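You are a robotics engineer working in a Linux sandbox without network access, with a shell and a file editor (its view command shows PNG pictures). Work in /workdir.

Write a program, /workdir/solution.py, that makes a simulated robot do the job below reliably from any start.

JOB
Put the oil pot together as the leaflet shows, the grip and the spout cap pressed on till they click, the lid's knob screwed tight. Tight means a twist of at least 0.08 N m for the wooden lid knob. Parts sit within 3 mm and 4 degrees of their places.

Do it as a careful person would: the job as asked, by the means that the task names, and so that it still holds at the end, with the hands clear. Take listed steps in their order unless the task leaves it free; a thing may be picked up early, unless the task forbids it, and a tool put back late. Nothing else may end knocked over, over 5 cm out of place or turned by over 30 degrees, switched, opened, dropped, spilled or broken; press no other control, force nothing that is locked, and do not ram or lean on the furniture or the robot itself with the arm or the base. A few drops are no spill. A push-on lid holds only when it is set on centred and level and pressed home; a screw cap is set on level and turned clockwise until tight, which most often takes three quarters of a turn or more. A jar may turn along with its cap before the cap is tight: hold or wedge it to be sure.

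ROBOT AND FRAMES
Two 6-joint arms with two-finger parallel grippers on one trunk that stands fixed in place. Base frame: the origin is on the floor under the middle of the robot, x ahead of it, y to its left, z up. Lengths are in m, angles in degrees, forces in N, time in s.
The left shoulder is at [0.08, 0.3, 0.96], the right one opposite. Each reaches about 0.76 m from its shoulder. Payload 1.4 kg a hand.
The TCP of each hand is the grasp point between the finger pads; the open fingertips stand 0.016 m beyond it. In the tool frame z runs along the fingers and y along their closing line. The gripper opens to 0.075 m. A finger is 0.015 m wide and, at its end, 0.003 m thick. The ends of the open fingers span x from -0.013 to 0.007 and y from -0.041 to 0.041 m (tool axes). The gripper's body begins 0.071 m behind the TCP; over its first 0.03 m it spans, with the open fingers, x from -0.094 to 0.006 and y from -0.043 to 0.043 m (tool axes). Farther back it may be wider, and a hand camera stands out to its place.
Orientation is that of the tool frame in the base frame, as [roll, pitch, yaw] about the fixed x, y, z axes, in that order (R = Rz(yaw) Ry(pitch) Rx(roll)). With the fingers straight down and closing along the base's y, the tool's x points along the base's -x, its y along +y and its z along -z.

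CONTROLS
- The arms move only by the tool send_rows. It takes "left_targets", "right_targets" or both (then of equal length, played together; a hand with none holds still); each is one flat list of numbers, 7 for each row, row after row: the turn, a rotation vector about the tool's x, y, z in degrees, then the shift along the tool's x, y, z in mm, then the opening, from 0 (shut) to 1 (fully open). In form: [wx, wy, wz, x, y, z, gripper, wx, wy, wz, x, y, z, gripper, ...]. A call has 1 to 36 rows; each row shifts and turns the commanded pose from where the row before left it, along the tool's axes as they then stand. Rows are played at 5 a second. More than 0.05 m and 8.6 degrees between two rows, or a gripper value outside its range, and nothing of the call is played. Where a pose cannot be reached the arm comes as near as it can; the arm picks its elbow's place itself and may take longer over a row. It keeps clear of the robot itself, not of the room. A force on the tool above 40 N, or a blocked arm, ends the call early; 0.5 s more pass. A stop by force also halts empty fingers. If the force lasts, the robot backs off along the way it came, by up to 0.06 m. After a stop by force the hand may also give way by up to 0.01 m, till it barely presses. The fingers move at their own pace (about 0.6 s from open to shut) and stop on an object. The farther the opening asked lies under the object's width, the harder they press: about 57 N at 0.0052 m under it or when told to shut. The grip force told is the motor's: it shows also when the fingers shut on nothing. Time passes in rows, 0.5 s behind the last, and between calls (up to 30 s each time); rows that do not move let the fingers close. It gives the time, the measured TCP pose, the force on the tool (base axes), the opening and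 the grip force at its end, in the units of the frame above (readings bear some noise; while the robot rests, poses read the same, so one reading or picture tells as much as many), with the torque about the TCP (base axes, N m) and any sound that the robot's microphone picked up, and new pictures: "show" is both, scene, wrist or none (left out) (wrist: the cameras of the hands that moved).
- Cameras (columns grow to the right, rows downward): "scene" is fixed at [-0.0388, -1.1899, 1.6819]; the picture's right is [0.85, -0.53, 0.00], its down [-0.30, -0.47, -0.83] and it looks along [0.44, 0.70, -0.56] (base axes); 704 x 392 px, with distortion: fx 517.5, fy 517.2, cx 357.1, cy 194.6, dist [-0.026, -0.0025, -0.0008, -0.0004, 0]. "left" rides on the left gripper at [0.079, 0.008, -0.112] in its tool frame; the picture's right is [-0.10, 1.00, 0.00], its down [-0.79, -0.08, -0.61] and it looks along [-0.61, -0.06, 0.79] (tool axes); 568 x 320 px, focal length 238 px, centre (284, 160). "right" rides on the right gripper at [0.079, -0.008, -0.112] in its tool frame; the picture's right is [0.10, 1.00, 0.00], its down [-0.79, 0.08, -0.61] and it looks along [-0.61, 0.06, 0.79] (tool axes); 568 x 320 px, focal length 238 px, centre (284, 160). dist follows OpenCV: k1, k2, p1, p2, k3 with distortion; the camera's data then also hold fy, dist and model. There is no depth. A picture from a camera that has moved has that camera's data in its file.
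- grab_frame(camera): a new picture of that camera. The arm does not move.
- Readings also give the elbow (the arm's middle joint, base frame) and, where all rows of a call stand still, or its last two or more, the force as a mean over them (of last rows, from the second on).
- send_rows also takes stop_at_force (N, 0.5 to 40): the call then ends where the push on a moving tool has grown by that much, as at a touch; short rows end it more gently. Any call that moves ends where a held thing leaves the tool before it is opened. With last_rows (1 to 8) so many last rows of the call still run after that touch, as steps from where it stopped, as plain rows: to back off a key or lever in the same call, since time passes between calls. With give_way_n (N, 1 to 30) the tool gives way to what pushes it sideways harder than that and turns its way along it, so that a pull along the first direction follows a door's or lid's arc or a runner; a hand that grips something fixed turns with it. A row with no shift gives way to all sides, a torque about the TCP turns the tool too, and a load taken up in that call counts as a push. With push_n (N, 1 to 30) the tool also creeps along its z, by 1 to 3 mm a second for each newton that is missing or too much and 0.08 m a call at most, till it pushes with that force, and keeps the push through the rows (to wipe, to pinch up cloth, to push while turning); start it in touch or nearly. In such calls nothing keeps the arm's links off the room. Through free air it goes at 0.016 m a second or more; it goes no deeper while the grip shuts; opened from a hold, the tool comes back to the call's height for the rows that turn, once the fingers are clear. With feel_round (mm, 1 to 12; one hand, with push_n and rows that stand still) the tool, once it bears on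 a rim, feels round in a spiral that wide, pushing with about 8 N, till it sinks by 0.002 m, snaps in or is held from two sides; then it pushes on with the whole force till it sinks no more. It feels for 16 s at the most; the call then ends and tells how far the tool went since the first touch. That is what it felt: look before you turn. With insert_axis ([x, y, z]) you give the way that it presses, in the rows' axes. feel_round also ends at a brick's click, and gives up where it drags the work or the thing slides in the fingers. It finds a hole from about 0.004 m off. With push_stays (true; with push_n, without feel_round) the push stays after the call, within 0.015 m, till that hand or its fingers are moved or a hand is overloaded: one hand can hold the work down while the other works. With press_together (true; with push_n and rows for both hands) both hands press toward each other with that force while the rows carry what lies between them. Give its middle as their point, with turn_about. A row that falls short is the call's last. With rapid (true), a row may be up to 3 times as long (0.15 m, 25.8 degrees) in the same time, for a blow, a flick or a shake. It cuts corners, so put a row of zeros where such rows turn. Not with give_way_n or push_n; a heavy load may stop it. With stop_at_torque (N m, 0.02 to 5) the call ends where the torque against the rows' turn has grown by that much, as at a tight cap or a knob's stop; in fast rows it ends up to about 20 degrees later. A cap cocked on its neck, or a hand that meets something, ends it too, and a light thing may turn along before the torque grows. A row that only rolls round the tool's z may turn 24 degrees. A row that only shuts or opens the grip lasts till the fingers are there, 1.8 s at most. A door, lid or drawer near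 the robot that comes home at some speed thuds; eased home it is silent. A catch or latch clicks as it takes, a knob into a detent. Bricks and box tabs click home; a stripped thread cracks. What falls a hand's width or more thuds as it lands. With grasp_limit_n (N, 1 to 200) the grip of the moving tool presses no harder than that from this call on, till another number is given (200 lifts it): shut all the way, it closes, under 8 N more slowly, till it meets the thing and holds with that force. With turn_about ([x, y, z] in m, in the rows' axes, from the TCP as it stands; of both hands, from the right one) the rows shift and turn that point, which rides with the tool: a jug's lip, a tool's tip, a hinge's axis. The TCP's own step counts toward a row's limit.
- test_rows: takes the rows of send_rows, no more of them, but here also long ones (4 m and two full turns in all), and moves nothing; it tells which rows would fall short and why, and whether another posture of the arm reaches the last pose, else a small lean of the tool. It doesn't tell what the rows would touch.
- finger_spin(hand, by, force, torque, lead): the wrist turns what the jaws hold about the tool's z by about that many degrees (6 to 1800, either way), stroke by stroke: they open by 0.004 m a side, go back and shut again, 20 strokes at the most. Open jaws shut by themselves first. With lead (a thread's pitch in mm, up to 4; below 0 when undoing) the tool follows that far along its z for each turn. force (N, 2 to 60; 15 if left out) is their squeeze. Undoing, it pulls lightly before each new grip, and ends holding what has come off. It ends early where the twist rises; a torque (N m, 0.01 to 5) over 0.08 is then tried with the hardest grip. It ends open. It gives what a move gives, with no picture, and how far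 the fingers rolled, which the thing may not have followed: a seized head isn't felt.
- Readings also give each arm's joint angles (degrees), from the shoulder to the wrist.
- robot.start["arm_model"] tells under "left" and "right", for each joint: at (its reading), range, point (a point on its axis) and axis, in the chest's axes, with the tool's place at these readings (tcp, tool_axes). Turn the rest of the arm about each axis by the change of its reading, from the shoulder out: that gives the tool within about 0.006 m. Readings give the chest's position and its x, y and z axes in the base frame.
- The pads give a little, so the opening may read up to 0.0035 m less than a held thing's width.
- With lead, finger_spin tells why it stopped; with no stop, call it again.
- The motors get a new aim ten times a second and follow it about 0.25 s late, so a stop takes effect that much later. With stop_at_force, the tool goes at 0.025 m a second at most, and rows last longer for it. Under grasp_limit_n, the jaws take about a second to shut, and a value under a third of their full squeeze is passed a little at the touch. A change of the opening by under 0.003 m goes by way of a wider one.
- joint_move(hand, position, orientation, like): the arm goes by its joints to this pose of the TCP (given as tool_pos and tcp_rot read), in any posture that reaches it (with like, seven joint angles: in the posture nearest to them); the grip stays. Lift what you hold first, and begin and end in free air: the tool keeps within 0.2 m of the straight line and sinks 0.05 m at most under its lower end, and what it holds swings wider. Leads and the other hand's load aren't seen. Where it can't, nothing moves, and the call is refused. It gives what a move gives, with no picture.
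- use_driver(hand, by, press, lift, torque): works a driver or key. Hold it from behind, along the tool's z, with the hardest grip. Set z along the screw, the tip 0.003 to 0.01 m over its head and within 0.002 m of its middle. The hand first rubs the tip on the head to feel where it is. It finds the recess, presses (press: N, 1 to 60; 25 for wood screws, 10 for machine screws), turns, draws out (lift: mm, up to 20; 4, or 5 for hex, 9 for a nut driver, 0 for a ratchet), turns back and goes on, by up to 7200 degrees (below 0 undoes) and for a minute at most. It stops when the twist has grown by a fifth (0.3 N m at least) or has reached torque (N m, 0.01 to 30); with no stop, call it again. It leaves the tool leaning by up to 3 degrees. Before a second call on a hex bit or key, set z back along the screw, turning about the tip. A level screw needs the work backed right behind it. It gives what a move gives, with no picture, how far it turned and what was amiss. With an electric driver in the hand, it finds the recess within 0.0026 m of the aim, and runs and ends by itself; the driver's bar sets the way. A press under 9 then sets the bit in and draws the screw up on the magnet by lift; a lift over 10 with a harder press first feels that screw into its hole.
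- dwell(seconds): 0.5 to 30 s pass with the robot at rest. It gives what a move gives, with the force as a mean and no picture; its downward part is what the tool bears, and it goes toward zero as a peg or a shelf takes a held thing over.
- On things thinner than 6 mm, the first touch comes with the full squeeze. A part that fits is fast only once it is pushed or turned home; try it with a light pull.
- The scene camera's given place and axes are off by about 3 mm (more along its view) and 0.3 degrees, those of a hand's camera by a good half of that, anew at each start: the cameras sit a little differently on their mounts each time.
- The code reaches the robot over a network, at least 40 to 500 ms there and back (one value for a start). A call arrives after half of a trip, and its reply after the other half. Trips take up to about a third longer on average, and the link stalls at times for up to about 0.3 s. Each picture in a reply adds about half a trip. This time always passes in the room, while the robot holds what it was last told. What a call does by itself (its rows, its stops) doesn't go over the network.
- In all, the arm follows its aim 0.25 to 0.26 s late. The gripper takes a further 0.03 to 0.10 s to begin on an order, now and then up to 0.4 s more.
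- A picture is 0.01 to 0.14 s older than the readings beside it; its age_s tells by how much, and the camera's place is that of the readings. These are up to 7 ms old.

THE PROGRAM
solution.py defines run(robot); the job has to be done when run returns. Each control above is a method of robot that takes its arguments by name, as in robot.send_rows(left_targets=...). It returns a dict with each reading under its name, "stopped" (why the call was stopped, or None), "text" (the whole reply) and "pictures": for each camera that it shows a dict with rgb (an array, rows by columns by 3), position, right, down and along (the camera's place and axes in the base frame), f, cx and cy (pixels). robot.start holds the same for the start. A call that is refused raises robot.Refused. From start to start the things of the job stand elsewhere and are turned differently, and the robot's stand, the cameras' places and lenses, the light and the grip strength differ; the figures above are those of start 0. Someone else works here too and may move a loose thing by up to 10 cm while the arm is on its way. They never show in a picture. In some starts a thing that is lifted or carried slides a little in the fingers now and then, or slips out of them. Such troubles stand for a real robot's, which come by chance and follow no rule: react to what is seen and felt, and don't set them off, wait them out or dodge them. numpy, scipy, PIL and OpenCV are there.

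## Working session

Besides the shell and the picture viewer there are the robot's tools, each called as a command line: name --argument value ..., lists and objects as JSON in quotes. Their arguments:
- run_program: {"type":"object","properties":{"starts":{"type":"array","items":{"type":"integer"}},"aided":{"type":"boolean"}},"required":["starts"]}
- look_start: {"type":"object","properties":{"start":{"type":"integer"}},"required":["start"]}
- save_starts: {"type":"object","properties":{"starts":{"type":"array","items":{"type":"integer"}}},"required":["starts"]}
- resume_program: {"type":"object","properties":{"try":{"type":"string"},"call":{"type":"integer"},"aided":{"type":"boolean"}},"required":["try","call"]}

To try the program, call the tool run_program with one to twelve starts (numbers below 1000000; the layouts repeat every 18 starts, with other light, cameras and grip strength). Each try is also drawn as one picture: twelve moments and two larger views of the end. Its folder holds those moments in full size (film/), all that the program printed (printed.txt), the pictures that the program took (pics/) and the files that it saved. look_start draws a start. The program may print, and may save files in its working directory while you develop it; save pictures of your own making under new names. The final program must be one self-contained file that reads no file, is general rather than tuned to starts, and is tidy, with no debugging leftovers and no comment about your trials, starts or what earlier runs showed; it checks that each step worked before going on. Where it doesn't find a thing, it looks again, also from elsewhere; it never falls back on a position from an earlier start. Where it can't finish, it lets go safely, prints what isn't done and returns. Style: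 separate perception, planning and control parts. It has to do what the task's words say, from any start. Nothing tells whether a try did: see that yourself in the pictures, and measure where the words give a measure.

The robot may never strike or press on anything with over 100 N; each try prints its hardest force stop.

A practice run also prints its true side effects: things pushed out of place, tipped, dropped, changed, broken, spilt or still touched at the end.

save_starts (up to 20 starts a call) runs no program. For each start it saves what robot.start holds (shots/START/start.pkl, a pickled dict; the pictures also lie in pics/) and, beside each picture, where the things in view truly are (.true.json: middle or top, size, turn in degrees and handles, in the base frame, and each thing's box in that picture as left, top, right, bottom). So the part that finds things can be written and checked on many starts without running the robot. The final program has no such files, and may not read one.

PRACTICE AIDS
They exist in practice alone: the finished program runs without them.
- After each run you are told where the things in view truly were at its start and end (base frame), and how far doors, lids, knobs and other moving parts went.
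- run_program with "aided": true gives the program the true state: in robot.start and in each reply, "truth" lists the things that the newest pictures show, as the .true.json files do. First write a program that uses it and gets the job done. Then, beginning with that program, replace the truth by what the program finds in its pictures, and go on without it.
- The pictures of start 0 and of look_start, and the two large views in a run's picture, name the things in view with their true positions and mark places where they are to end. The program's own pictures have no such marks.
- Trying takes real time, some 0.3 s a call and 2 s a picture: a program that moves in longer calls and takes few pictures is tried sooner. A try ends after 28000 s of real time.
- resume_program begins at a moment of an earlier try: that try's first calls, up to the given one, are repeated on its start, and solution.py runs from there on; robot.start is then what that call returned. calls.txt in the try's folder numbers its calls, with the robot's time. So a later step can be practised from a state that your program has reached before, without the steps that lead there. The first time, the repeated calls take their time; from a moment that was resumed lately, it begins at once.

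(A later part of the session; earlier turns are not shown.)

```bash
cd /workdir && grep -v -E "TEXT|look |travel|settle|fingers|search" runs/017_start0/trace.txt | cut -c1-200 | head -150
```

```text
[17 42s 51r]   turn pot True [143.   2.] err[-0.6  0.7 -0.1] tilt 0.0/0 yaw 1.0
[17 42s 51r]   lie cartridge True [156.   0.] err[-0.4  0.2 -0.5] tilt 0.6/0
[17 42s 51r]   lie knob True [99.  0.] err[-0.9  0.3 -0. ] tilt 0.0/0
[17 42s 51r]   lie cap True [55.  0.] err[-0.7  0.5 -0.5] tilt 0.6/0
[17 42s 52r]   lie lid True [210.   0.] err[-2.1  0.1  0.4] tilt 0.6/0
[17 42s 52r]   lie cup True [255.   0.] err[-2.   0.8  0.1] tilt 0.1/0
[17 42s 52r]   lie grip True [148.   0.] err[-1.4  0.6  0. ] tilt 0.0/0
[17 42s 55r]   turn strainer True [35.   6.8] err[-1.4  0.6  0.3] tilt 0.0/0 yaw -0.0
[17 42s 55r] pot err[-0.6  0.5 -0.1] tilt 0.1/0 yaw 1.0
[17 42s 55r] cup err[-2.   0.8  0.1] tilt 0.1/0
[17 42s 55r] cartridge err[-0.4  0.1 -0.4] tilt 0.6/0
[17 42s 55r] strainer err[-1.4  0.6  0.3] tilt 0.0/0 yaw -0.0
[17 42s 55r] grip err[-1.4  0.6  0. ] tilt 0.0/0
[17 42s 55r] knob err[-0.9  0.3 -0. ] tilt 0.0/0
[17 42s 55r] cap err[-0.7  0.5 -0.6] tilt 0.7/0
[17 42s 55r] lid err[-2.1 -0.   0.1] tilt 0.5/0
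[17 42s 55r] CHECKPOINT step 1
[26 69s 75r]   sink -0.6 -0.5,0.7,7.6 L2 F-0 | 0.3,0.1,4.0 L2 F1 | -0.0,-0.0,2.9 L3 F0 | -1.0,-0.4,-0.6 L1 F1
[29 74s 83r] took grip right lean 19 err[-1.4  1.   0.1] tilt 0.3/1
[40 94s 111r] lined grip err[-1.   0.4 -0.4] tilt 0.3/0 pot err[-1.   0.1 -0.1] tilt 0.1/0 yaw 0.1 ['right', 'left']
[53 105s 126r]   sink -0.5 0.3,0.0,18.8 L2 F2 | -0.3,-0.0,12.7 L2 F2 | 0.5,0.1,6.8 L2 F-2 | 0.4,0.2,3.7 L2 F0 | 0.1,0.2,2.0 L2 F1 | 0.2,0.2,1.1 L3 F2 | 0.3,0.1,1.0 L5 F2 | 0.2,0.5,0.9 L7 F3 | 0.6,-0.3
[53 105s 126r]   press 
[58 110s 133r] PUT grip pot [0.517, -0.17, 0.838] 104.0
[58 110s 133r]    SITS grip [ 0.2 -0.4  0.3  0.   0.   0. ] TRUE[-0.5 -0.7  0.4] t0
[58 110s 133r] CHECKPOINT step 2
[68 130s 148r]   sink 0.2 1.0,-0.5,9.3 L3 F1 | -0.6,-0.4,3.9 L3 F1 | 0.0,-0.6,1.8 L2 F1 | -0.4,-0.4,0.2 L3 F2
[71 137s 157r] took cap right lean 16 err[-0.9  0.5 -0.6] tilt 0.4/0
[80 154s 180r] lined cap err[-1.4  0.6  0.3] tilt 0.3/0 pot err[-1.1  0.3 -0.1] tilt 0.1/0 yaw 0.0 ['right', 'left']
[87 160s 189r]   sink 0.5 0.4,-0.0,12.3 L4 F2 | -0.5,0.4,4.9 L2 F-2 | -0.2,0.1,3.7 L4 F1 | -0.3,-0.3,2.0 L4 F-0 | 0.3,0.6,0.7 L5 F1 | 0.3,0.4,0.8 L7 F3 | 0.4,0.4,0.5 L9 F6
[89 162s 192r]   sink 0.1 -0.0,0.7,-0.2 L12 F2 | 0.2,0.7,0.1 L15 F8
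[95 167s 200r]   press -0.4,0.5,0.0 L11 F2 | -0.3,0.9,0.2 L16 F7 | -0.8,1.0,-0.6 L21 F2 | -0.6,0.8,-0.8 L26 F6 | -0.8,1.1,-0.9 L31 F9 | -0.9,-0.3,-2.0 L36 F11
[100 172s 208r] PUT cap pot [0.517, -0.17, 0.838] 104.0
[100 172s 208r]    SITS cap [-0.1  0.1 -0.3 -0.2 -0.1 -0. ] TRUE[-0.5  0.2 -0.3] t0
[100 172s 208r] CHECKPOINT step 3
[103 185s 220r] SETBACK <run_path>.Setback: the cup is not where it was
[103 185s 220r]   backoff left [287.9 380.7 998.3]
[103 185s 220r]   backoff right [500.5  -6.1 922.9]
[103 185s 220r] CHECKPOINT rec
[103 185s 220r] SEEK cup
[106 197s 228r] found cup err[-1.4  0.8  0.2] tilt 0.0/0
[106 197s 229r]   lie cup True [111.   0.] err[-1.4  0.8  0.1] tilt 0.0/0
[116 218s 247r]   sink -1.2 -0.6,-0.3,10.5 L5 F1 | -0.5,-0.2,4.2 L4 F1 | 0.1,1.5,3.9 L5 F-0 | -1.5,-0.0,-1.2 L2 F1
[120 223s 252r] took cup right lean 20 err[-2.4  0.6  0.1] tilt 1.3/1
[128 240s 274r] lined cup err[-1.6  0.4  0.6] tilt 0.5/0 pot err[-1.3  0.2 -0.2] tilt 0.1/0 yaw 0.2 ['right', 'left']
[146 254s 298r]   sink -0.3 1.2,-0.1,6.2 L-2 F-0 | -0.3,0.1,1.2 L-4 F1 | 0.4,-0.1,0.7 L-2 F1 | 0.7,-0.5,0.6 L-0 F0 | 0.5,-0.2,0.5 L2 F2 | 0.5,-0.1,0.4 L4 F1 | 0.5,-0.2,0.3 L5 F3 | 0.4,0.2,0.4 L8 F3 | 
[151 260s 305r] PUT cup pot [0.517, -0.17, 0.838] 104.0
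[151 260s 305r]    SITS cup [-0.   1.5  0.1 -0.5  0.3  0. ] TRUE[-0.   0.7 -0. ] t0
[151 260s 305r] CHECKPOINT step 4
[161 280s 323r]   sink 0.0 1.0,0.3,10.6 L5 F2 | 0.6,0.5,5.2 L5 F2 | -0.1,-0.1,3.0 L5 F0 | -0.0,0.2,0.0 L4 F1
[164 285s 330r] took cartridge right lean 25 err[-2.4  0.5  0.8] tilt 1.1/1
[173 304s 359r] lined cartridge err[-2.5  0.5  0.2] tilt 0.2/0 pot err[-1.6  0.3 -0.2] tilt 0.1/0 yaw 0.2 ['right', 'left']
[187 315s 377r]   sink -1.0 -0.0,0.5,36.2 L2 F2 | -0.2,0.2,30.5 L2 F2 | -0.2,0.3,25.5 L3 F0 | -0.0,0.1,19.4 L3 F0 | 0.6,0.2,11.9 L1 F2 | 0.2,-0.8,5.7 L1 F0 | -0.3,0.4,3.0 L1 F-1 | 0.2,0.5,2.1 L2 F0 | 
[191 321s 384r] PUT cartridge pot [0.517, -0.17, 0.838] 104.0
[191 321s 384r]    SITS cartridge [-0.   0.3 -1.3 -0.6  0.4  0. ] TRUE[-0.   0.7 -0. ] t0
[191 321s 384r] CHECKPOINT step 5
[202 342s 406r]   sink -0.3 1.5,0.4,10.3 L4 F1 | -0.1,0.7,5.0 L4 F1 | -0.3,0.5,3.2 L5 F2 | -0.1,0.5,1.0 L5 F1 | 0.2,0.1,-0.3 L4 F-1
[205 349s 415r] took strainer right lean 10 err[-2.1  0.9 -0.9] tilt 0.8/1 yaw 1.2
[215 362s 436r]   sink -0.6 -0.2,1.4,9.7 L4 F1 | -0.0,1.2,5.1 L4 F0 | 0.0,0.3,1.5 L3 F0 | -0.3,-0.0,0.5 L4 F3 | 0.1,-0.2,0.1 L5 F2 | 0.5,0.1,-0.1 L7 F3 | 0.4,-0.0,-0.6 L10 F5
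[219 367s 442r] PUTDOWN strainer [ 420. -370.  788.] err[-1.1  0.4  0.3] tilt 0.0/0 yaw 0.0
[228 384s 457r]   sink -0.3 0.3,2.2,10.1 L4 F2 | 0.7,1.1,4.7 L4 F1 | -1.1,0.6,1.5 L3 F0 | -0.8,-0.3,-0.3 L3 F0
[231 390s 466r] took strainer right lean 30 err[-2.2 -0.1  0.2] tilt 1.0/1 yaw -0.2
[241 411s 496r] lined strainer err[-2.2 -0.4 -0.6] tilt 0.1/0 yaw -0.1 pot err[-2.1  0.3 -0.3] tilt 0.1/0 yaw 0.1 ['right', 'left']
[253 420s 516r]   sink -0.4 -0.2,0.0,4.9 L-2 F-2 | 0.5,0.2,4.1 L-0 F1 | 0.4,-0.3,0.6 L-2 F2 | 0.1,-0.4,0.5 L0 F-1 | 0.3,0.2,0.4 L2 F0 | 0.5,0.5,0.1 L4 F2 | 0.5,0.3,0.1 L6 F2 | 0.6,-0.4,-0.4 L7 F3 | 0.
[258 426s 524r] PUT strainer pot [0.517, -0.17, 0.838] 104.0
[258 426s 524r]    SITS strainer [ 0.2  0.6  0.3 -0.   0.1 -1.4] TRUE[0.5 0.6 0.1] t0 y1
[258 426s 524r] CHECKPOINT step 6
[264 443s 543r]   sink 20.8 
[274 452s 551r]   sink 1.3 -0.6,0.2,6.2 L2 F1 | 0.9,-0.0,5.5 L5 F2 | 1.2,0.8,5.8 L8 F0 | 1.0,-0.0,1.8 L7 F2 | 1.5,-0.3,1.3 L8 F0
[279 459s 559r] took lid right lean 40 err[-4.   1.  -0.9] tilt 0.8/1
[288 478s 586r] lined lid err[-2.1  0.7 -0.2] tilt 0.2/1 pot err[-1.3  0.2 -0.2] tilt 0.1/0 yaw 0.1 ['right', 'left']
[297 485s 603r]   sink -0.8 -0.4,0.0,6.7 L-1 F1 | 0.0,0.0,4.9 L0 F1 | -0.4,-0.2,0.5 L-2 F-3 | -0.1,-0.5,0.5 L0 F0 | 1.3,0.5,0.3 L2 F1 | 1.5,-0.0,0.0 L4 F3 | 1.6,-0.3,0.0 L6 F6 | 3.0,0.6,-0.3 L7 F4 | 2
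[302 490s 611r] PUT lid pot [0.517, -0.17, 0.838] 104.0
[302 490s 611r]    SITS lid [ 0.3 -1.9  0.8 -0.4  0.3 -3.4] TRUE[-0.3 -4.4  0.2] t0
[302 490s 611r] CHECKPOINT step 7
[312 512s 631r]   sink 0.3 -0.2,1.6,9.5 L4 F1 | -0.1,1.5,5.2 L4 F-0 | -0.3,-0.2,2.7 L4 F4 | 0.1,-0.7,0.3 L4 F2
[315 518s 640r] took knob right lean 25 err[-1.   0.8  0.2] tilt 0.6/1
[328 539s 673r] lined knob err[-2.   2.3 -0.2] tilt 0.1/0 pot err[ 0.3  1.8 -0.2] tilt 0.1/0 yaw 0.3 ['right', 'left']
[334 544s 686r]   sink 1.7 -0.4,-0.1,8.2 L3 F2 | 0.0,-0.6,3.0 L2 F0 | 0.0,-0.4,2.9 L4 F2 | 0.0,-0.6,2.3 L5 F3 | 0.2,0.5,2.1 L7 F3 | 0.1,0.1,1.7 L9 F-1
[339 550s 698r] PUT knob pot [0.517, -0.17, 0.838] 104.0
[339 550s 698r]    SITS knob [ 0.6 -0.1  2.3 -0.1  0.  -3.5] TRUE[ 0.2 -2.4  3. ] t0
[339 550s 698r] CHECKPOINT step 8
[349 568s 717r]   sink -0.4 -1.1,0.7,6.2 L-0 F2 | 0.2,0.6,6.1 L3 F-0 | 0.1,0.7,1.4 L1 F1 | -0.0,0.2,-0.4 L1 F1
[351 570s 723r]   before REL 0 lidyaw 167.0 knobz 0.028 t0 lid [0.2 1.1] TRUE[ 0.5 -1.5  1.2] t0 str TRUE[-0.5 -1.3  0.1] t0 y3 cup TRUE[-0.3 -0.2 -0. ] t0 inhand [ 7.2  0.4 23.1]
[354 581s 751r]   twist 114 stop False shift [4.5 0.7]
[361 591s 765r]   before REL -113 lidyaw 165.0 knobz 0.028 t0 lid [ 1.1 -0.5] TRUE[ 1.4 -1.7  1.2] t0 str TRUE[-0.3 -1.3  0.1] t0 y2 cup TRUE[-0.   0.7 -0. ] t0 inhand [ 5.   0.  24.3]
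[364 602s 798r]   twist 114 stop False shift [ 1.5 -1.9]
[370 611s 811r]   before REL -226 lidyaw 164.0 knobz 0.027 t0 lid [ 1. -0.] TRUE[ 1.4 -1.7  0.2] t0 str TRUE[-0.3 -1.3  0.1] t0 y2 cup TRUE[-0.   0.7 -0. ] t0 inhand [ 6.8  0.3 25.5]
[373 620s 844r]   twist 114 stop False shift [ 2.  -1.3]
[379 630s 859r]   before REL -339 lidyaw 164.0 knobz 0.027 t0 lid [ 1.2 -0.4] TRUE[ 1.4 -1.7  0.2] t0 str TRUE[-0.3 -1.3  0.1] t0 y2 cup TRUE[-0.3 -0.2 -0. ] t0 inhand [ 5.3 -0.  23.3]
[382 640s 891r]   twist 114 stop False shift [ 1.3 -2. ]
[393 669s 924r] inspected strainer True
[393 669s 924r]    SITS cup [ 0.5 -0.1 -0.  -0.4  0.4 -0. ] TRUE[-0.3 -0.2 -0. ] t0
[393 669s 924r]    SITS strainer [ 2.8 -1.   1.   0.1 -0.2 -1.2] TRUE[-0.3 -1.3  0.1] t0 y2
[393 669s 924r]    SITS lid [ 1.4 -1.8  0.2 -0.2  0.  -1.3] TRUE[ 1.4 -1.7  0.2] t0
[403 703s 967r] inspected strainer True
[403 703s 967r]    SITS cup [ 0.1 -0.  -0.  -0.4  0.4  0. ] TRUE[-0.3 -0.2 -0. ] t0
[403 703s 967r]    SITS strainer [ 2.1 -1.1  1.   0.1 -0.4 -1.4] TRUE[-0.3 -1.3  0.1] t0 y2
[403 703s 967r]    SITS lid [ 1.6 -1.7  0.5 -0.2  0.1 -1.5] TRUE[ 1.4 -1.7  0.2] t0
[413 723s 992r]   sink -0.6 -0.7,0.2,7.7 L1 F4 | -0.8,0.6,3.6 L1 F3 | -0.2,0.7,1.6 L1 F2 | 0.0,0.5,-0.6 L-0 F3
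[415 725s 998r]   before REL -452 lidyaw 163.0 knobz 0.027 t0 lid [ 1.6 -1.1] TRUE[ 1.4 -1.7  1.2] t0 str TRUE[-0.3 -1.3  0.1] t0 y2 cup TRUE[-0.3 -0.2 -0. ] t0 inhand [ 7.4  0.1 25.8]
[418 737s 1040r]   twist 120 stop False shift [-0.5 -3.9]
[425 747s 1052r]   before REL -568 lidyaw 160.0 knobz 0.027 t0 lid [ 1.4 -0.3] TRUE[ 0.7 -0.5  0.2] t0 str TRUE[-0.3 -1.3  0.1] t0 y2 cup TRUE[-0.3 -0.2 -0. ] t0 inhand [ 5.6  0.  24.2]
[428 759s 1092r]   twist 120 stop False shift [ 0.8 -3.2]
[434 769s 1108r]   before REL -685 lidyaw 157.0 knobz 0.026 t0 lid [ 0.6 -0.6] TRUE[-0.3 -0.2  1.2] t0 str TRUE[-0.3 -1.3  0.1] t0 y2 cup TRUE[-0.3 -0.2 -0. ] t0 inhand [ 6.9  0.1 26.2]
[437 781s 1156r]   twist 120 stop False shift [-0.1 -1.8]
[443 792s 1174r] inspected strainer True
[443 792s 1174r]    SITS cup [-1.3 -0.4  0.1 -0.4  0.4  0.2] TRUE[-0.3 -0.2 -0. ] t0
[443 792s 1174r]    SITS strainer [ 2.1 -3.   1.3  0.1 -0.3  0.6] TRUE[-0.  -0.3  0.1] t0 y2
[443 792s 1174r]    SITS lid [-0.   0.4  0.2 -0.3  0.1  0.4] TRUE[-0.   0.7  0.2] t0
[452 819s 1213r] inspected strainer True
[452 819s 1213r]    SITS cup [-1.  -0.5  0.  -0.4  0.4  0. ] TRUE[-0.3 -0.2 -0. ] t0
[452 819s 1213r]    SITS strainer [ 1.7 -2.   1.4  0.1 -0.3  0.6] TRUE[-0.  -0.3  0.1] t0 y2
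[452 819s 1213r]    SITS lid [ 0.   0.4  0.3 -0.2  0.1  0.5] TRUE[-0.   0.7  0.2] t0
[452 819s 1213r] CHECKPOINT str
[452 819s 1213r] STRAIGHTEN strainer
[464 840s 1246r]   sink -3.0 -1.5,0.9,10.2 L4 F2 | -0.6,0.6,4.8 L4 F2 | -0.3,0.2,2.8 L4 F0 | -0.0,0.9,1.5 L5 F1 | 0.4,0.9,1.1 L6 F1 | -1.0,0.4,-3.0 L3 F0
[484 873s 1308r] inspected strainer True
[484 873s 1308r]    SITS cup [-0.7 -0.4  0.  -0.4  0.4  0.1] TRUE[-0.3 -0.2 -0. ] t0
[484 873s 1308r]    SITS strainer [ 1.4  0.5  1.7  0.2 -0.3  1. ] TRUE[-0.5  0.9  0.1] t0 y1
[484 873s 1308r]    SITS lid [-0.4  2.2  0.7 -0.1  0.2  0.7] TRUE[-0.8  1.9  0.2] t0
[484 873s 1308r] STRAIGHTENED strainer
[493 892s 1335r]   sink 0.4 -0.9,0.5,8.5 L2 F-2 | -0.5,1.0,2.5 L0 F3 | -1.0,0.7,0.4 L-0 F2
[500 900s 1353r]   before REL -803 lidyaw 156.0 knobz 0.026 t0 lid [-0.   2.5] TRUE[-0.5  2.9  0.2] t0 str TRUE[-0.3  1.9  0.1] t0 y1 cup TRUE[-0.3 -0.2 -0. ] t0 inhand [ 7.5 -0.  27.8]
[503 912s 1399r]   twist 120 stop False shift [5.  0.7]
[509 921s 1418r]   before REL -921 lidyaw 155.0 knobz 0.026 t0 lid [0.1 2.4] TRUE[-0.8  1.9  0.2] t0 str TRUE[-0.5  1.8  0.1] t0 y2 cup TRUE[-0.3 -0.2 -0. ] t0 inhand [ 7.2  0.2 27.6]
[512 934s 1466r]   twist 120 stop False shift [5.  0.7]
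[518 943s 1486r]   before REL -1041 lidyaw 154.0 knobz 0.025 t0 lid [0.3 1.4] TRUE[0.2 1.7 1.2] t0 str TRUE[-0.5  1.8  0.1] t0 y2 cup TRUE[-0.3 -0.2 -0. ] t0 inhand [ 6.6 -0.3 26.7]
[520 947s 1501r]   twist 120 stop True shift [ 3.5 -0. ]
[525 953s 1517r]   before REL -1061 lidyaw 154.0 knobz 0.025 t0 lid [0.8 1.7] TRUE[0.2 1.7 1.2] t0 str TRUE[-0.7  0.9  0.1] t0 y2 cup TRUE[-0.3 -0.2 -0. ] t0 inhand [ 6.5 -0.2 27.2]
[528 961s 1548r]   twist 32 stop False shift [ 4.5 -0.8]
[533 967s 1561r]   before REL -1080 lidyaw 143.0 knobz 0.025 t0 lid [1.9 0. ] TRUE[1.9 0.2 1.2] t0 str TRUE[ 0.9 -0.3  0.1] t0 y-2 cup TRUE[-0.3 -0.2 -0. ] t0 inhand [ 4.4  0.  25.3]
[535 970s 1570r]   twist 20 stop True shift [ 1.6 -3.7]
[541 982s 1584r] inspected strainer True
[541 982s 1584r]    SITS cup [-0.1 -0.3  0.  -0.4  0.4  0.1] TRUE[ 0.7 -0.5 -0. ] t0
[541 982s 1584r]    SITS strainer [ 2.4  0.4  1.9  0.2 -0.4 -1.3] TRUE[ 1.4 -1.5  0.1] t0 y-1
[541 982s 1584r]    SITS lid [ 1.8 -1.8  0.5 -0.2  0.2 -1.7] TRUE[ 1.2 -2.7  0.2] t0
[545 991s 1596r] inspected strainer True
[545 991s 1596r]    SITS cup [ 0.  -0.7  0.  -0.4  0.4  0.2] TRUE[ 0.7 -0.5 -0. ] t0
[545 991s 1596r]    SITS strainer [ 1.9 -0.4  2.1  0.2 -0.4 -1.1] TRUE[ 1.4 -1.5  0.1] t0 y-1
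[545 991s 1596r]    SITS lid [ 1.8 -2.1  0.3 -0.2  0.2 -1.5] TRUE[ 1.2 -2.7  0.2] t0
[545 991s 1596r] CHECKPOINT str
[545 991s 1596r] STRAIGHTEN strainer
[553 1002s 1611r]   sink -1.5 -0.5,-1.7,2.6 L-6 F2 | 0.4,-0.8,1.9 L-5 F2 | 0.8,-0.3,-1.5 L-7 F1
[570 1023s 1664r] inspected strainer True
[570 1023s 1664r]    SITS cup [ 0.  -1.   0.1 -0.4  0.4  0.4] TRUE[ 0.7 -0.5 -0. ] t0
[570 1023s 1664r]    SITS strainer [ 1.9 -1.9  2.8 -0.3 -0.3  0. ] TRUE[ 1.  -1.5  0.1] t0 y1
[570 1023s 1664r]    SITS lid [ 1.8 -2.6  0.6 -0.8  0.3 -0.6] TRUE[ 0.5 -1.5  0.2] t0
[570 1023s 1664r] STRAIGHTENED strainer
[570 1023s 1664r] CHECKPOINT str
[570 1023s 1664r] STRAIGHTEN strainer
```

```bash
cd /workdir && cat dev/off.py | head -60; cat dev/replay.py; cat dev/patch.py; tail -30 runs/017_start0/printed.txt | cut -c1-400
```

```text
import sys,pickle,glob,time,os
for f in sorted(glob.glob('/workdir/src/[a-z]_*.py')): exec(compile(open(f).read(),f,'exec'))
np.set_printoptions(suppress=True,linewidth=200,precision=2)
TN={'pot':'oil pot','cup':'filter cup','lid':'oil pot lid','strainer':'mesh strainer','cartridge':'charcoal cartridge','grip':'wooden grip','knob':'wooden lid knob','cap':'spout cap'}
def truepose(n,th):
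    T=upright(th['centre'][:2]+[th['centre'][2]-th['size'][2]/2 if th.get('tilt') else th['foot_top_z'][0]],th['yaw']*DEG)
    return T@frame({'pot':[-0.007,0,0],'strainer':[0,0.0135,0]}.get(n,[0,0,0]))
def load(run): return pickle.load(open(f'/workdir/runs/{run}/log.pkl','rb'))
def truths(L):
    T={}
    for r in L:
        for th in r.get('truth') or []: T.setdefault(th['name'],th)
    return {n:truepose(n,T[t]) for n,t in TN.items() if t in T}
def overlay(view,placed,S=3,extra=[]):
    im=cv2.resize(view.rgb.astype(np.uint8),None,fx=S,fy=S,interpolation=cv2.INTER_CUBIC)
    for i,(sh,T) in enumerate(placed):
        if T[2,3]<0.03: continue
        e=visible_edges(view,sh,T,placed[:i]+placed[i+1:]+extra); e=select(e,view.shows(e.pixels))
        for p,t,g in zip(e.pixels,is_telling(e),e.ring):
            cv2.circle(im,tuple(np.round(((p+.5)*S-.5)*16).astype(int)),14,(0,255,255) if g else (255,255,0) if t else (80,80,255),-1,cv2.LINE_AA,4)
    return im
def save(ims,out,cols=1):
    h=max(i.shape[0] for i in ims);w=max(i.shape[1] for i in ims); W=np.zeros((h*((len(ims)+cols-1)//cols),w*cols,3),np.uint8)
    for k,i in enumerate(ims): W[k//cols*h:k//cols*h+i.shape[0],k%cols*w:k%cols*w+i.shape[1]]=i
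    cv2.imwrite('/workdir/pics/'+out,W[...,::-1])
# replay.py RUN [checkpoint call]: runs the present source against the recorded replies
import sys,pickle,glob,os
os.makedirs('/tmp/rp',exist_ok=True); os.chdir('/tmp/rp')
for f in sorted(glob.glob('/workdir/src/[a-z]_*.py'))+['/workdir/dev/spy.py']: exec(compile(open(f).read(),f,'exec'))
class Diverged(Exception): pass
class Mock:
    class Refused(Exception): pass
    def __init__(s,L,k): s.L=L; s.k=k; s.start=L[0]
    def __getattr__(s,name):
        def call(**kw):
            s.k+=1
            if s.k>=len(s.L) or s.L[s.k]['n']>STOP or s.L[s.k]['call']!=name or set(kw)!=set(s.L[s.k]['args']): raise Diverged(s.k)
            return s.L[s.k]
        return call
RUN=sys.argv[1]; L,_=pickle.load(open(f'/workdir/runs/{RUN}/spy.pkl','rb')); STOP=int(sys.argv[3]) if len(sys.argv)>3 else 1e9
n=int(sys.argv[2]) if len(sys.argv)>2 else 0
ck=pickle.load(open(f'/workdir/runs/{RUN}/ck_{n}.pkl','rb')) if n else L[0].get('ck')
TRACE[0]=sys.stdout
SPY.robot=Mock(L,next((i for i,r in enumerate(L) if r['n']==n),0)); SPY.see(L[0]); SPY.log.append(L[0])
if ck: SPY.start=ck['start']
job=Job(SPY); job.first=SPY.start; job.skip=0; job.step=-1; sc=job.scene
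if ck: restore(job,ck)
try: job.run()
except Diverged as e: print('diverged at',e)
pickle.dump((SPY.log,SPY.pics),open('spy.pkl','wb')); pickle.dump(OPS,open(f'ops_{RUN}.pkl','wb'))
def op_pick_up(name,hand):
    if sc.root(name)=='pot': return
    L=inverse(sc.pose(hand))@sc.pose(name); sc.pick_up(name,hand,L)
def op_hand_over(name,carrier):
    if carrier and sc.root(name)=='pot':
        sc.stir(); sc.place(name,carrier,frame(SEATS[name].foot),spread(1.5,.2,.2,1)); sc.turn(name,-sc.misfit(name)[5]); sc.loosen('pot',spread(1.5,0,0,1))
    elif carrier: sc.leave_on_pot(name)
    else: sc.leave_on_board(name)
def op_leave_on_board(name): pass
def op_place(*a): pass
def op_stir(): sc.stir(); sc.loosen('pot',spread(.5,0,0,.5))
def op_loosen(name,d):
    if name=='pot' and d[0]<1.5*MM: sc.loosen(name,d)
def op_study(view):
    if sc.root('knob')=='pot' and any(0.015<r.opening<0.025 for r in view.readings.values()): return {}
    return sc.study(view)
Done: find the parts.
Done: put the grip on.
Done: put the cap on.
Setback: the cup is not where it was.
Done: put the cup on.
Done: put the cartridge on.
Done: put the strainer on.
Done: put the lid on.
Done: put the knob on.
Done: screw the knob tight.
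The oil pot is put together.
```

```bash
cd /workdir && export OMP_NUM_THREADS=1; (python dev/t4.py 0 1 2 3 4 5 6 7 8 > /tmp/a.txt 2>&1 &) ; python dev/t4.py 27 28 11 12 31 14 15 16 17 > /tmp/b.txt 2>&1; sleep 20; cat /tmp/a.txt /tmp/b.txt
```

```text
 0 pot 0.52 -0.18  104 r 0.48 grip:r20/0.4 cap:r15/1.0 cup:r25/1.0 cart:r25/0.3 stra:r10/0.6via lid:r40/1.4 knob:r25/0.2 screw right 25 120 tab right 3.7 lid right 4.6
 1 pot 0.50  0.01  -91 r 0.52 grip:r20/0.3 cap:l35/1.8 cup:l25/0.9 cart:r30/0.6 stra:r20/0.4 lid:l25/0.4 knob:r30/0.4 screw left 35 108 tab left 0.9 lid left 4.8
 2 pot 0.43  0.00  -19 r 0.47 grip:l30/3.1 cap:l15/0.9 cup:l20/0.8 cart:r20/0.2 stra:r20/0.3 lid:l20/0.2 knob:r20/0.2 screw left 25 120 tab right 0.9 lid left 5.5
 3 pot 0.51 -0.01   71 r 0.54 grip:l25/0.4 cap:r15/1.1 cup:l30/1.1 cart:r30/0.6 stra:r45/3.5 lid:l30/0.6 knob:r30/0.4 screw left 40 96 tab None inf lid right 4.1
 4 pot 0.47 -0.13  178 r 0.44 grip:r20/0.3 cap:r25/1.1 cup:r25/0.9 cart:r20/0.2 stra:r15/0.3via lid:l40/1.2 knob:r25/0.2 screw right 15 120 tab left 1.8 lid right 5.2
 5 pot 0.45 -0.05  -89 r 0.46 grip:r20/0.2 cap:l15/1.1 cup:l25/0.9 cart:r20/0.2 stra:r30/1.8via lid:l25/0.4 knob:r25/0.2 screw right 20 120 tab right 0.9 lid right 6.3
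 6 pot 0.54 -0.04  178 r 0.55 grip:l25/0.4 cap:r40/2.2 cup:l35/1.5 cart:r30/0.6 stra:r15/0.3via lid:l35/1.0 knob:r30/0.5 screw right 40 96 tab left 3.4 lid right 4.0
 7 pot 0.50  0.05  -90 r 0.51 grip:r20/0.3 cap:l40/2.1 cup:l25/0.9 cart:r35/1.0 stra:r25/0.5 lid:l20/0.3 knob:r35/0.6 screw left 30 108 tab left 0.8 lid left 3.6
 8 pot 0.50 -0.14  -90 r 0.47 grip:r20/0.2 cap:r20/1.0 cup:r30/1.1 cart:r20/0.2 stra:r20/0.2 lid:l45/1.7 knob:r25/0.2 screw right 25 120 tab right 0.7 lid right 3.6
27 pot 0.40  0.05  -90 r 0.42 grip:r20/0.3 cap:l15/1.0 cup:l20/0.7 cart:r20/0.2 stra:r20/0.6 lid:l15/0.2 knob:r20/0.4 screw left 10 120 tab left 0.9 lid left 6.0
28 pot 0.58 -0.07  100 r 0.57 grip:r45/1.7 cap:r30/1.4 cup:l45/2.5 cart:r35/1.1 stra:r45/3.8 lid:l45/2.0 knob:r35/0.7 screw right 50 96 tab None inf lid right 2.9
11 pot 0.55  0.00  -90 r 0.57 grip:r25/0.4 cap:l25/1.2 cup:l35/1.4 cart:r35/1.1 stra:r25/0.5 lid:l35/0.9 knob:r35/0.7 screw left 50 96 tab left 0.9 lid left 3.2
12 pot 0.50 -0.10  -90 r 0.48 grip:r30/0.7 cap:l30/1.4 cup:r35/1.4 cart:r20/0.3 stra:r15/0.8via lid:l40/1.2 knob:r25/0.2 screw right 25 120 tab right 0.8 lid right 4.9
31 pot 0.55 -0.05  -90 r 0.55 grip:r25/0.4 cap:l30/1.4 cup:l40/1.8 cart:r30/0.7 stra:r20/0.3 lid:l40/1.3 knob:r30/0.5 screw right 40 96 tab right 0.8 lid right 3.2
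14 pot 0.50  0.01  -90 r 0.53 grip:r35/0.9 cap:r35/1.8 cup:l25/0.9 cart:r30/0.6 stra:r20/1.1 lid:l25/0.4 knob:r30/0.4 screw left 40 108 tab left 0.9 lid left 3.7
15 pot 0.49 -0.05  -89 r 0.50 grip:r40/1.2 cap:l20/1.2 cup:l30/1.2 cart:r20/0.3 stra:r 5/2.5 lid:l30/0.6 knob:r25/0.2 screw right 30 114 tab right 0.8 lid right 4.3
16 pot 0.54  0.04  -85 r 0.55 grip:l45/2.5 cap:l20/1.0 cup:l30/1.1 cart:r40/1.9 stra:r25/0.6 lid:l30/0.6 knob:r40/0.9 screw left 40 96 tab left 0.9 lid left 3.6
17 pot 0.43 -0.10   -3 r 0.42 grip:r20/0.3 cap:l25/1.2 cup:l30/1.1 cart:r25/0.3 stra:r10/1.9 lid:l30/0.5 knob:r20/0.2 screw right 10 120 tab right 1.4 lid right 5.0
```

```bash
cd /workdir && cat src/c_vision.py
```

```text
# ======================================================================================
# Perception: pictures and edge fitting
# ======================================================================================

# log(red / green) of each material; shadows hardly change it.
HUE = np.array([-0.32, 1.1, 0.42, 0.06, 0.02, 0.0, 0.0, 0.08])

Edges = namedtuple("Edges", "points pixels normals sides ring scale")
Fit = namedtuple("Fit", "pose information gradient share count sought")


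def hue(colours):
    return np.log((colours[..., 0] + 6) / (colours[..., 1] + 6))


def lightness(colours):
    return np.log(colours.mean(-1) + 10)


class View:
    """One picture with its lens and the readings that go with it."""

    def __init__(self, camera, picture, readings):
        self.camera, self.readings = camera, readings
        self.rgb = np.asarray(picture["rgb"], np.float32)
        self.size = np.array(self.rgb.shape[1::-1])
        self.focal = np.array([picture["f"], picture.get("fy", picture["f"])])
        self.centre = np.array([picture["cx"], picture["cy"]]) - 0.5
        self.distortion = picture.get("dist")
        axes = np.column_stack([picture["right"], picture["down"], picture["along"]])
        self.told_pose = step_to_pose(pose_to_step(frame(picture["position"], axes)))

    def project(self, points):
        """Pixels of points given in the camera's axes."""
        xy = points[..., :2] / np.maximum(points[..., 2:], 0.005)
        if self.distortion is not None:
            k1, k2, p1, p2, k3 = self.distortion
            xy = np.clip(xy, -1.8, 1.8)
            x, y, r2 = xy[..., 0], xy[..., 1], (xy ** 2).sum(-1)
            bounded = np.minimum(r2, 3.0)
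            gain = 1 + bounded * (k1 + bounded * (k2 + bounded * k3))
            xy = np.stack([x * gain + 2 * p1 * x * y + p2 * (r2 + 2 * x * x),
                           y * gain + 2 * p2 * x * y + p1 * (r2 + 2 * y * y)], -1)
        return xy * self.focal + self.centre

    def rays(self, pixels):
        """Directions, in the camera's axes, of these pixels."""
        rays = np.c_[(pixels - self.centre) / self.focal, np.ones(len(pixels))]
        for _ in range(4):
            rays[:, :2] += (pixels - self.project(rays)) / self.focal
        return rays

    def lattice(self, spacing):
        """Pixels spread evenly over the picture, as rows by columns by 2."""
        return np.stack(np.meshgrid(*(np.arange(0, size, spacing) + (spacing - 1) / 2 for size in self.size)), -1)

    def shows(self, pixels):
        return ((pixels > 2) & (pixels < self.size - 3)).all(-1)

    def colours(self, pixels):
        """Colours at a two-dimensional array of pixels."""
        return cv2.remap(self.rgb, pixels.astype(np.float32), None, cv2.INTER_LINEAR, borderMode=cv2.BORDER_REPLICATE)


def cast_all(placed, rays):
    """Depth and material of the nearest of the (shape, pose in the camera) along each ray."""
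    hits = [shape.cast(inverse(pose)[:3, 3], rays @ pose[:3, :3]) for shape, pose in placed]
    depth, material = (np.array(column) for column in zip(*hits))
    return depth.min(0), material[depth.argmin(0), np.arange(len(rays))]


def visible_edges(view, shape, pose, others, beyond=0.0):
    """The edges that the shape shows at this pose in the camera, with the materials on their two sides."""
    pixel = max(pose[2, 3], 0.08) / view.focal[0]
    outline = shape.outline(inverse(pose)[:3, 3], 2.5 * pixel)
    points, tangents, ring = (column[length(outline[0][:, :2]) >= beyond] for column in outline)
    seen, tangents = apply(pose, points), tangents @ pose[:3, :3].T
    across = np.cross(tangents, seen)
    across /= length(across)[:, None]
    depth, material = cast_all([(shape, pose)] + others, np.vstack([seen - 1e-4 * across, seen + 1e-4 * across]))
    buried = ((1 - depth.reshape(2, -1)) * length(seen)).min(0)
    keep = (buried < np.where(ring, 3, 0.5) * MM) & (seen[:, 2] > 0.04)
    pixels = view.project(seen)
    along = view.project(seen + 1e-4 * tangents) - pixels
    sideways = (view.project(seen + 1e-4 * across) - pixels) / 1e-4
    normals = along[:, ::-1] * [1, -1] / (length(along)[:, None] + 1e-12)
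    scale = (normals * sideways).sum(1)
    edges = Edges(points, pixels, normals * np.sign(scale)[:, None], material.reshape(2, -1).T, ring, np.abs(scale))
    return select(edges, keep)


def select(edges, keep):
    return Edges(*(column[keep] for column in edges))


def expected_steps(edges):
    """Signs of the steps in hue and in lightness across each edge, 0 where they are not known."""
    change = HUE[edges.sides[:, 1]] - HUE[edges.sides[:, 0]]
    hole = edges.sides == HOLE
    darker = hole | (edges.sides == BLACK) & (edges.sides[:, ::-1] == CREAM)
    return np.sign(change) * (np.abs(change) > 0.2) * ~(edges.ring | hole.any(1)), 1.0 * darker[:, 0] - darker[:, 1]


def is_telling(edges):
    hue_sign, light_sign = expected_steps(edges)
    return (hue_sign != 0) | (light_sign != 0) | edges.ring


def edge_strength(edges, before, middle, after):
    """From 0 to 1, how well the colours across each edge (edges by trials by 3) match what it should show."""
    hue_sign, light_sign = (sign[:, None] for sign in expected_steps(edges))
    hue_before, hue_after = hue(before), hue(after)
    light_step = lightness(after) - lightness(before)
    warm = HUE[edges.sides].max(1)[:, None]
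    warm_seen = np.maximum(hue_before, hue_after)
    by_hue = np.clip(hue_sign * (hue_after - hue_before) / (0.14 + 0.22 * warm) - 0.3, 0, 1)
    by_hue *= np.where(warm > 0.2, warm_seen > 0.1 * warm, np.abs(warm_seen) < 0.28)
    by_light = np.clip(light_sign * light_step / 0.4 - 0.3, 0, 1)
    by_shade = np.clip(np.abs(light_step) / 0.25 - 0.25, 0, 0.7)
    redder = (hue(middle) - warm_seen) * (0.5 + middle[..., 1] / 150)  # glare makes the ring pale
    by_ring = np.clip(redder / 0.06 - 0.2, 0, 1) * (hue(middle) > -0.06)
    return np.where(edges.ring[:, None], by_ring, np.where(hue_sign, by_hue, np.where(light_sign, by_light, by_shade)))


def edge_candidates(view, shape, edges, reach):
    """Offsets (px) along each edge's normal at which the picture has such an edge, and their strengths."""
    pad = 10
    offsets = np.arange(-2 * reach - pad, 2 * reach + pad + 1) / 2
    across = edges.pixels[:, None] + offsets[:, None] * edges.normals[:, None]
    along = (edges.normals[:, ::-1] * [1, -1])[:, None]
    colours = sum(view.colours(across + k * along) for k in (-1, 0, 1)) / 3
    slopes = gaussian_filter1d(colours, 1.3, axis=1, order=1)
    colours = gaussian_filter1d(colours, 0.7, axis=1)
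    rows, columns = np.arange(len(across))[:, None], np.arange(pad - 1, len(offsets) - pad + 1)
    response = length(slopes)[:, columns]
    half = np.zeros((len(across), 1), int)
    if edges.ring.any():
        half[edges.ring, 0] = np.clip(np.round(edges.scale[edges.ring] * shape.ring[2]), 2, 5)
        redder = slopes[..., 0] - slopes[..., 1]
        both = np.sqrt(np.maximum(redder[rows, columns - half], 0) * np.maximum(-redder[rows, columns + half], 0))
        response = np.where(edges.ring[:, None], both, response)
    left, middle, right = response[:, :-2], response[:, 1:-1], response[:, 2:]
    peak = (middle > left) & (middle >= right)
    columns = columns[1:-1]
    strength = edge_strength(edges, colours[rows, columns - half - 3], colours[:, columns], colours[rows, columns + half + 3])
    return offsets[columns] + peak * 0.25 * (right - left) / np.maximum(2 * middle - left - right, 1e-6), strength * peak


def pose_jacobian(view, pose, edges):
    """How each edge moves along its normal (px) with a shift and turn of the part in its own axes."""
    seen = apply(pose, edges.points)
    slope = np.stack([((view.project(seen + 1e-5 * axis) - edges.pixels) * edges.normals).sum(1)
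                      for axis in pose[:3, :3].T], 1) / 1e-5
    return np.hstack([slope, np.cross(edges.points, slope)])


def best_shift(edges, telling, strength, reach):
    """Each edge's offset (px) under the shift of the whole outline that meets most candidates."""
    grid = np.array(list(itertools.product(np.arange(-reach, reach + 1), repeat=2)))
    grid = grid[length(grid) <= reach]
    blurred = gaussian_filter1d(maximum_filter1d(strength[telling], 5, axis=1), 1.5, axis=1)
    index = np.round(2 * (edges.normals[telling] @ grid.T + reach)).astype(int)
    score = np.take_along_axis(blurred, index, 1).sum(0) * (1 - 0.15 * length(grid) / reach)
    return edges.normals @ grid[score.argmax()]


def fit_shape(view, shape, guess, covariance, others, reach, sure=False):
    """Fits the shape's pose in the camera to the picture, starting within reach (px) of the guess.

    Where the part is sure to be there, mere changes of shade will do if it shows few edges of colour.
    """
    prior = np.zeros((7, 7))
    prior[:6, :6], prior[6, 6] = np.linalg.inv(covariance), 1 / 0.2 ** 2  # the last is the outline's bleed, px
    pose = guess
    for stage, widths in enumerate(((3.0, 2.5, 2.0, 1.5), (1.5, 1.1, 0.8), (0.8, 0.7, 0.7))):
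        edges = visible_edges(view, shape, pose, others)
        edges = select(edges, view.shows(edges.pixels))
        telling = is_telling(edges)
        telling |= sure and telling.sum() < 0.2 * len(telling)
        if telling.sum() < 8:
            return None
        offsets, strength = edge_candidates(view, shape, edges, reach + 3 if stage == 0 else 5)
        jacobian = np.c_[pose_jacobian(view, pose, edges), expected_steps(edges)[0]]
        to_guess = np.r_[pose_to_step(inverse(pose) @ guess), 0]
        expected = best_shift(edges, telling, strength[:, 6:-6], reach) if stage == 0 else np.zeros(len(telling))
        trust = np.where(edges.ring, 2.0, np.where(telling, 1.0, 0.5 * (stage > 0))) / 0.7 ** 2
        for width in widths:
            liking = strength * np.exp(-0.5 * ((offsets - expected[:, None]) / width) ** 2)
            found = offsets[np.arange(len(offsets)), liking.argmax(1)]
            weighted = jacobian.T * liking.max(1) * trust / max(1.0, width ** 2)
            information, gradient = weighted @ jacobian, weighted @ found
            step = np.linalg.solve(information + prior, gradient + prior @ to_guess)
            expected = jacobian @ step
        pose = pose @ step_to_pose(step[:6])
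    met = telling & (liking.max(1) > 0.25)
    gradient = gradient - information[:, :6] @ step[:6]
    bleed = information[:6, 6] / (information[6, 6] + prior[6, 6])
    return Fit(pose, information[:6, :6] - np.outer(bleed, information[6, :6]), gradient[:6] - bleed * gradient[6],
               met.sum() / telling.sum(), met.sum(), telling.sum())


def face_spots(shape, pose, others):
    """Points (camera's axes) spread over what the shape shows of itself, and their materials."""
    skin = apply(pose, shape.skin(12))
    flat = skin[:, :2] / np.maximum(skin[:, 2:], 0.02)
    shares = np.array(list(itertools.product(np.linspace(0.16, 0.84, 6), repeat=2)))
    rays = np.c_[flat.min(0) + shares * np.ptp(flat, axis=0), np.ones(len(shares))]
    depth, material = cast_all([(shape, pose)], rays)
    keep = depth < (cast_all(others, rays)[0] if others else np.inf)
    return rays[keep] * depth[keep, None], material[keep]


def looks_like(materials, colours):
    """Whether the colours (spots by trials by 3) may be those of the spots' materials."""
    red, yellow = hue(colours), np.log((colours[..., 1] + 6) / (colours[..., 2] + 6))
    grey, bright = np.abs(red - 0.05) < 0.22, colours.mean(-1)
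    pink = (red > 0.13) & (yellow < 0.3 * red) & (bright > 100)
    tests = np.stack([red < -0.17, (red > 0.4) & (red > 1.3 * yellow) | pink,
                      (red > 0.16) & (red < 0.8) & (yellow > 0.6 * red),
                      grey & (bright > 45), grey & (yellow < 0.28), grey & (bright < 85), red > -0.17])
    return tests[materials, np.arange(len(materials))]


def colour_share(view, shape, pose, others):
    """The share of the shape's face that has its colours, and the share that is in sight."""
    spots, materials = face_spots(shape, pose, others)
    pixels = view.project(spots)
    shown = view.shows(pixels)
    if not shown.any():
        return 0.0, 0.0
    matches = looks_like(materials, view.colours(pixels[:, None]))[shown]
    return matches.mean(), shown.sum() / len(face_spots(shape, pose, [])[0])


def score_shifts(view, shape, pose, shifts, is_free):
    """How well the picture shows the shape at each of many small shifts (camera's axes) of its pose."""
    scores = np.zeros(len(shifts))
    spots, materials = face_spots(shape, pose, [])
    if len(spots) < 8:
        return scores
    pixels = view.project(spots[:, None] + shifts)
    free = is_free(pixels)
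    coloured = (looks_like(materials, view.colours(pixels)) & free).sum(0) / np.maximum(free.sum(0), 1)
    likely = (free.mean(0) > 0.55) & (coloured > 0.65)
    if not likely.any():
        return scores
    edges = visible_edges(view, shape, pose, [])
    telling = np.flatnonzero(is_telling(edges))
    if len(telling) < 8:
        return scores
    edges = select(edges, telling[::1 + len(telling) // 50])
    pixels = view.project(apply(pose, edges.points)[:, None] + shifts[likely])
    free, normals = is_free(pixels), edges.normals[:, None] * np.where(edges.ring, 1.3, 0.8)[:, None, None]
    before, after = view.colours(pixels - 3 * normals), view.colours(pixels + 3 * normals)
    strength = np.max([edge_strength(edges, before, view.colours(pixels + k * normals), after) for k in (-1, 0, 1)], 0)
    scores[likely] = coloured[likely] * (strength * free).sum(0) / (0.8 * free.sum(0) + 0.2 * len(free))
    return scores
```

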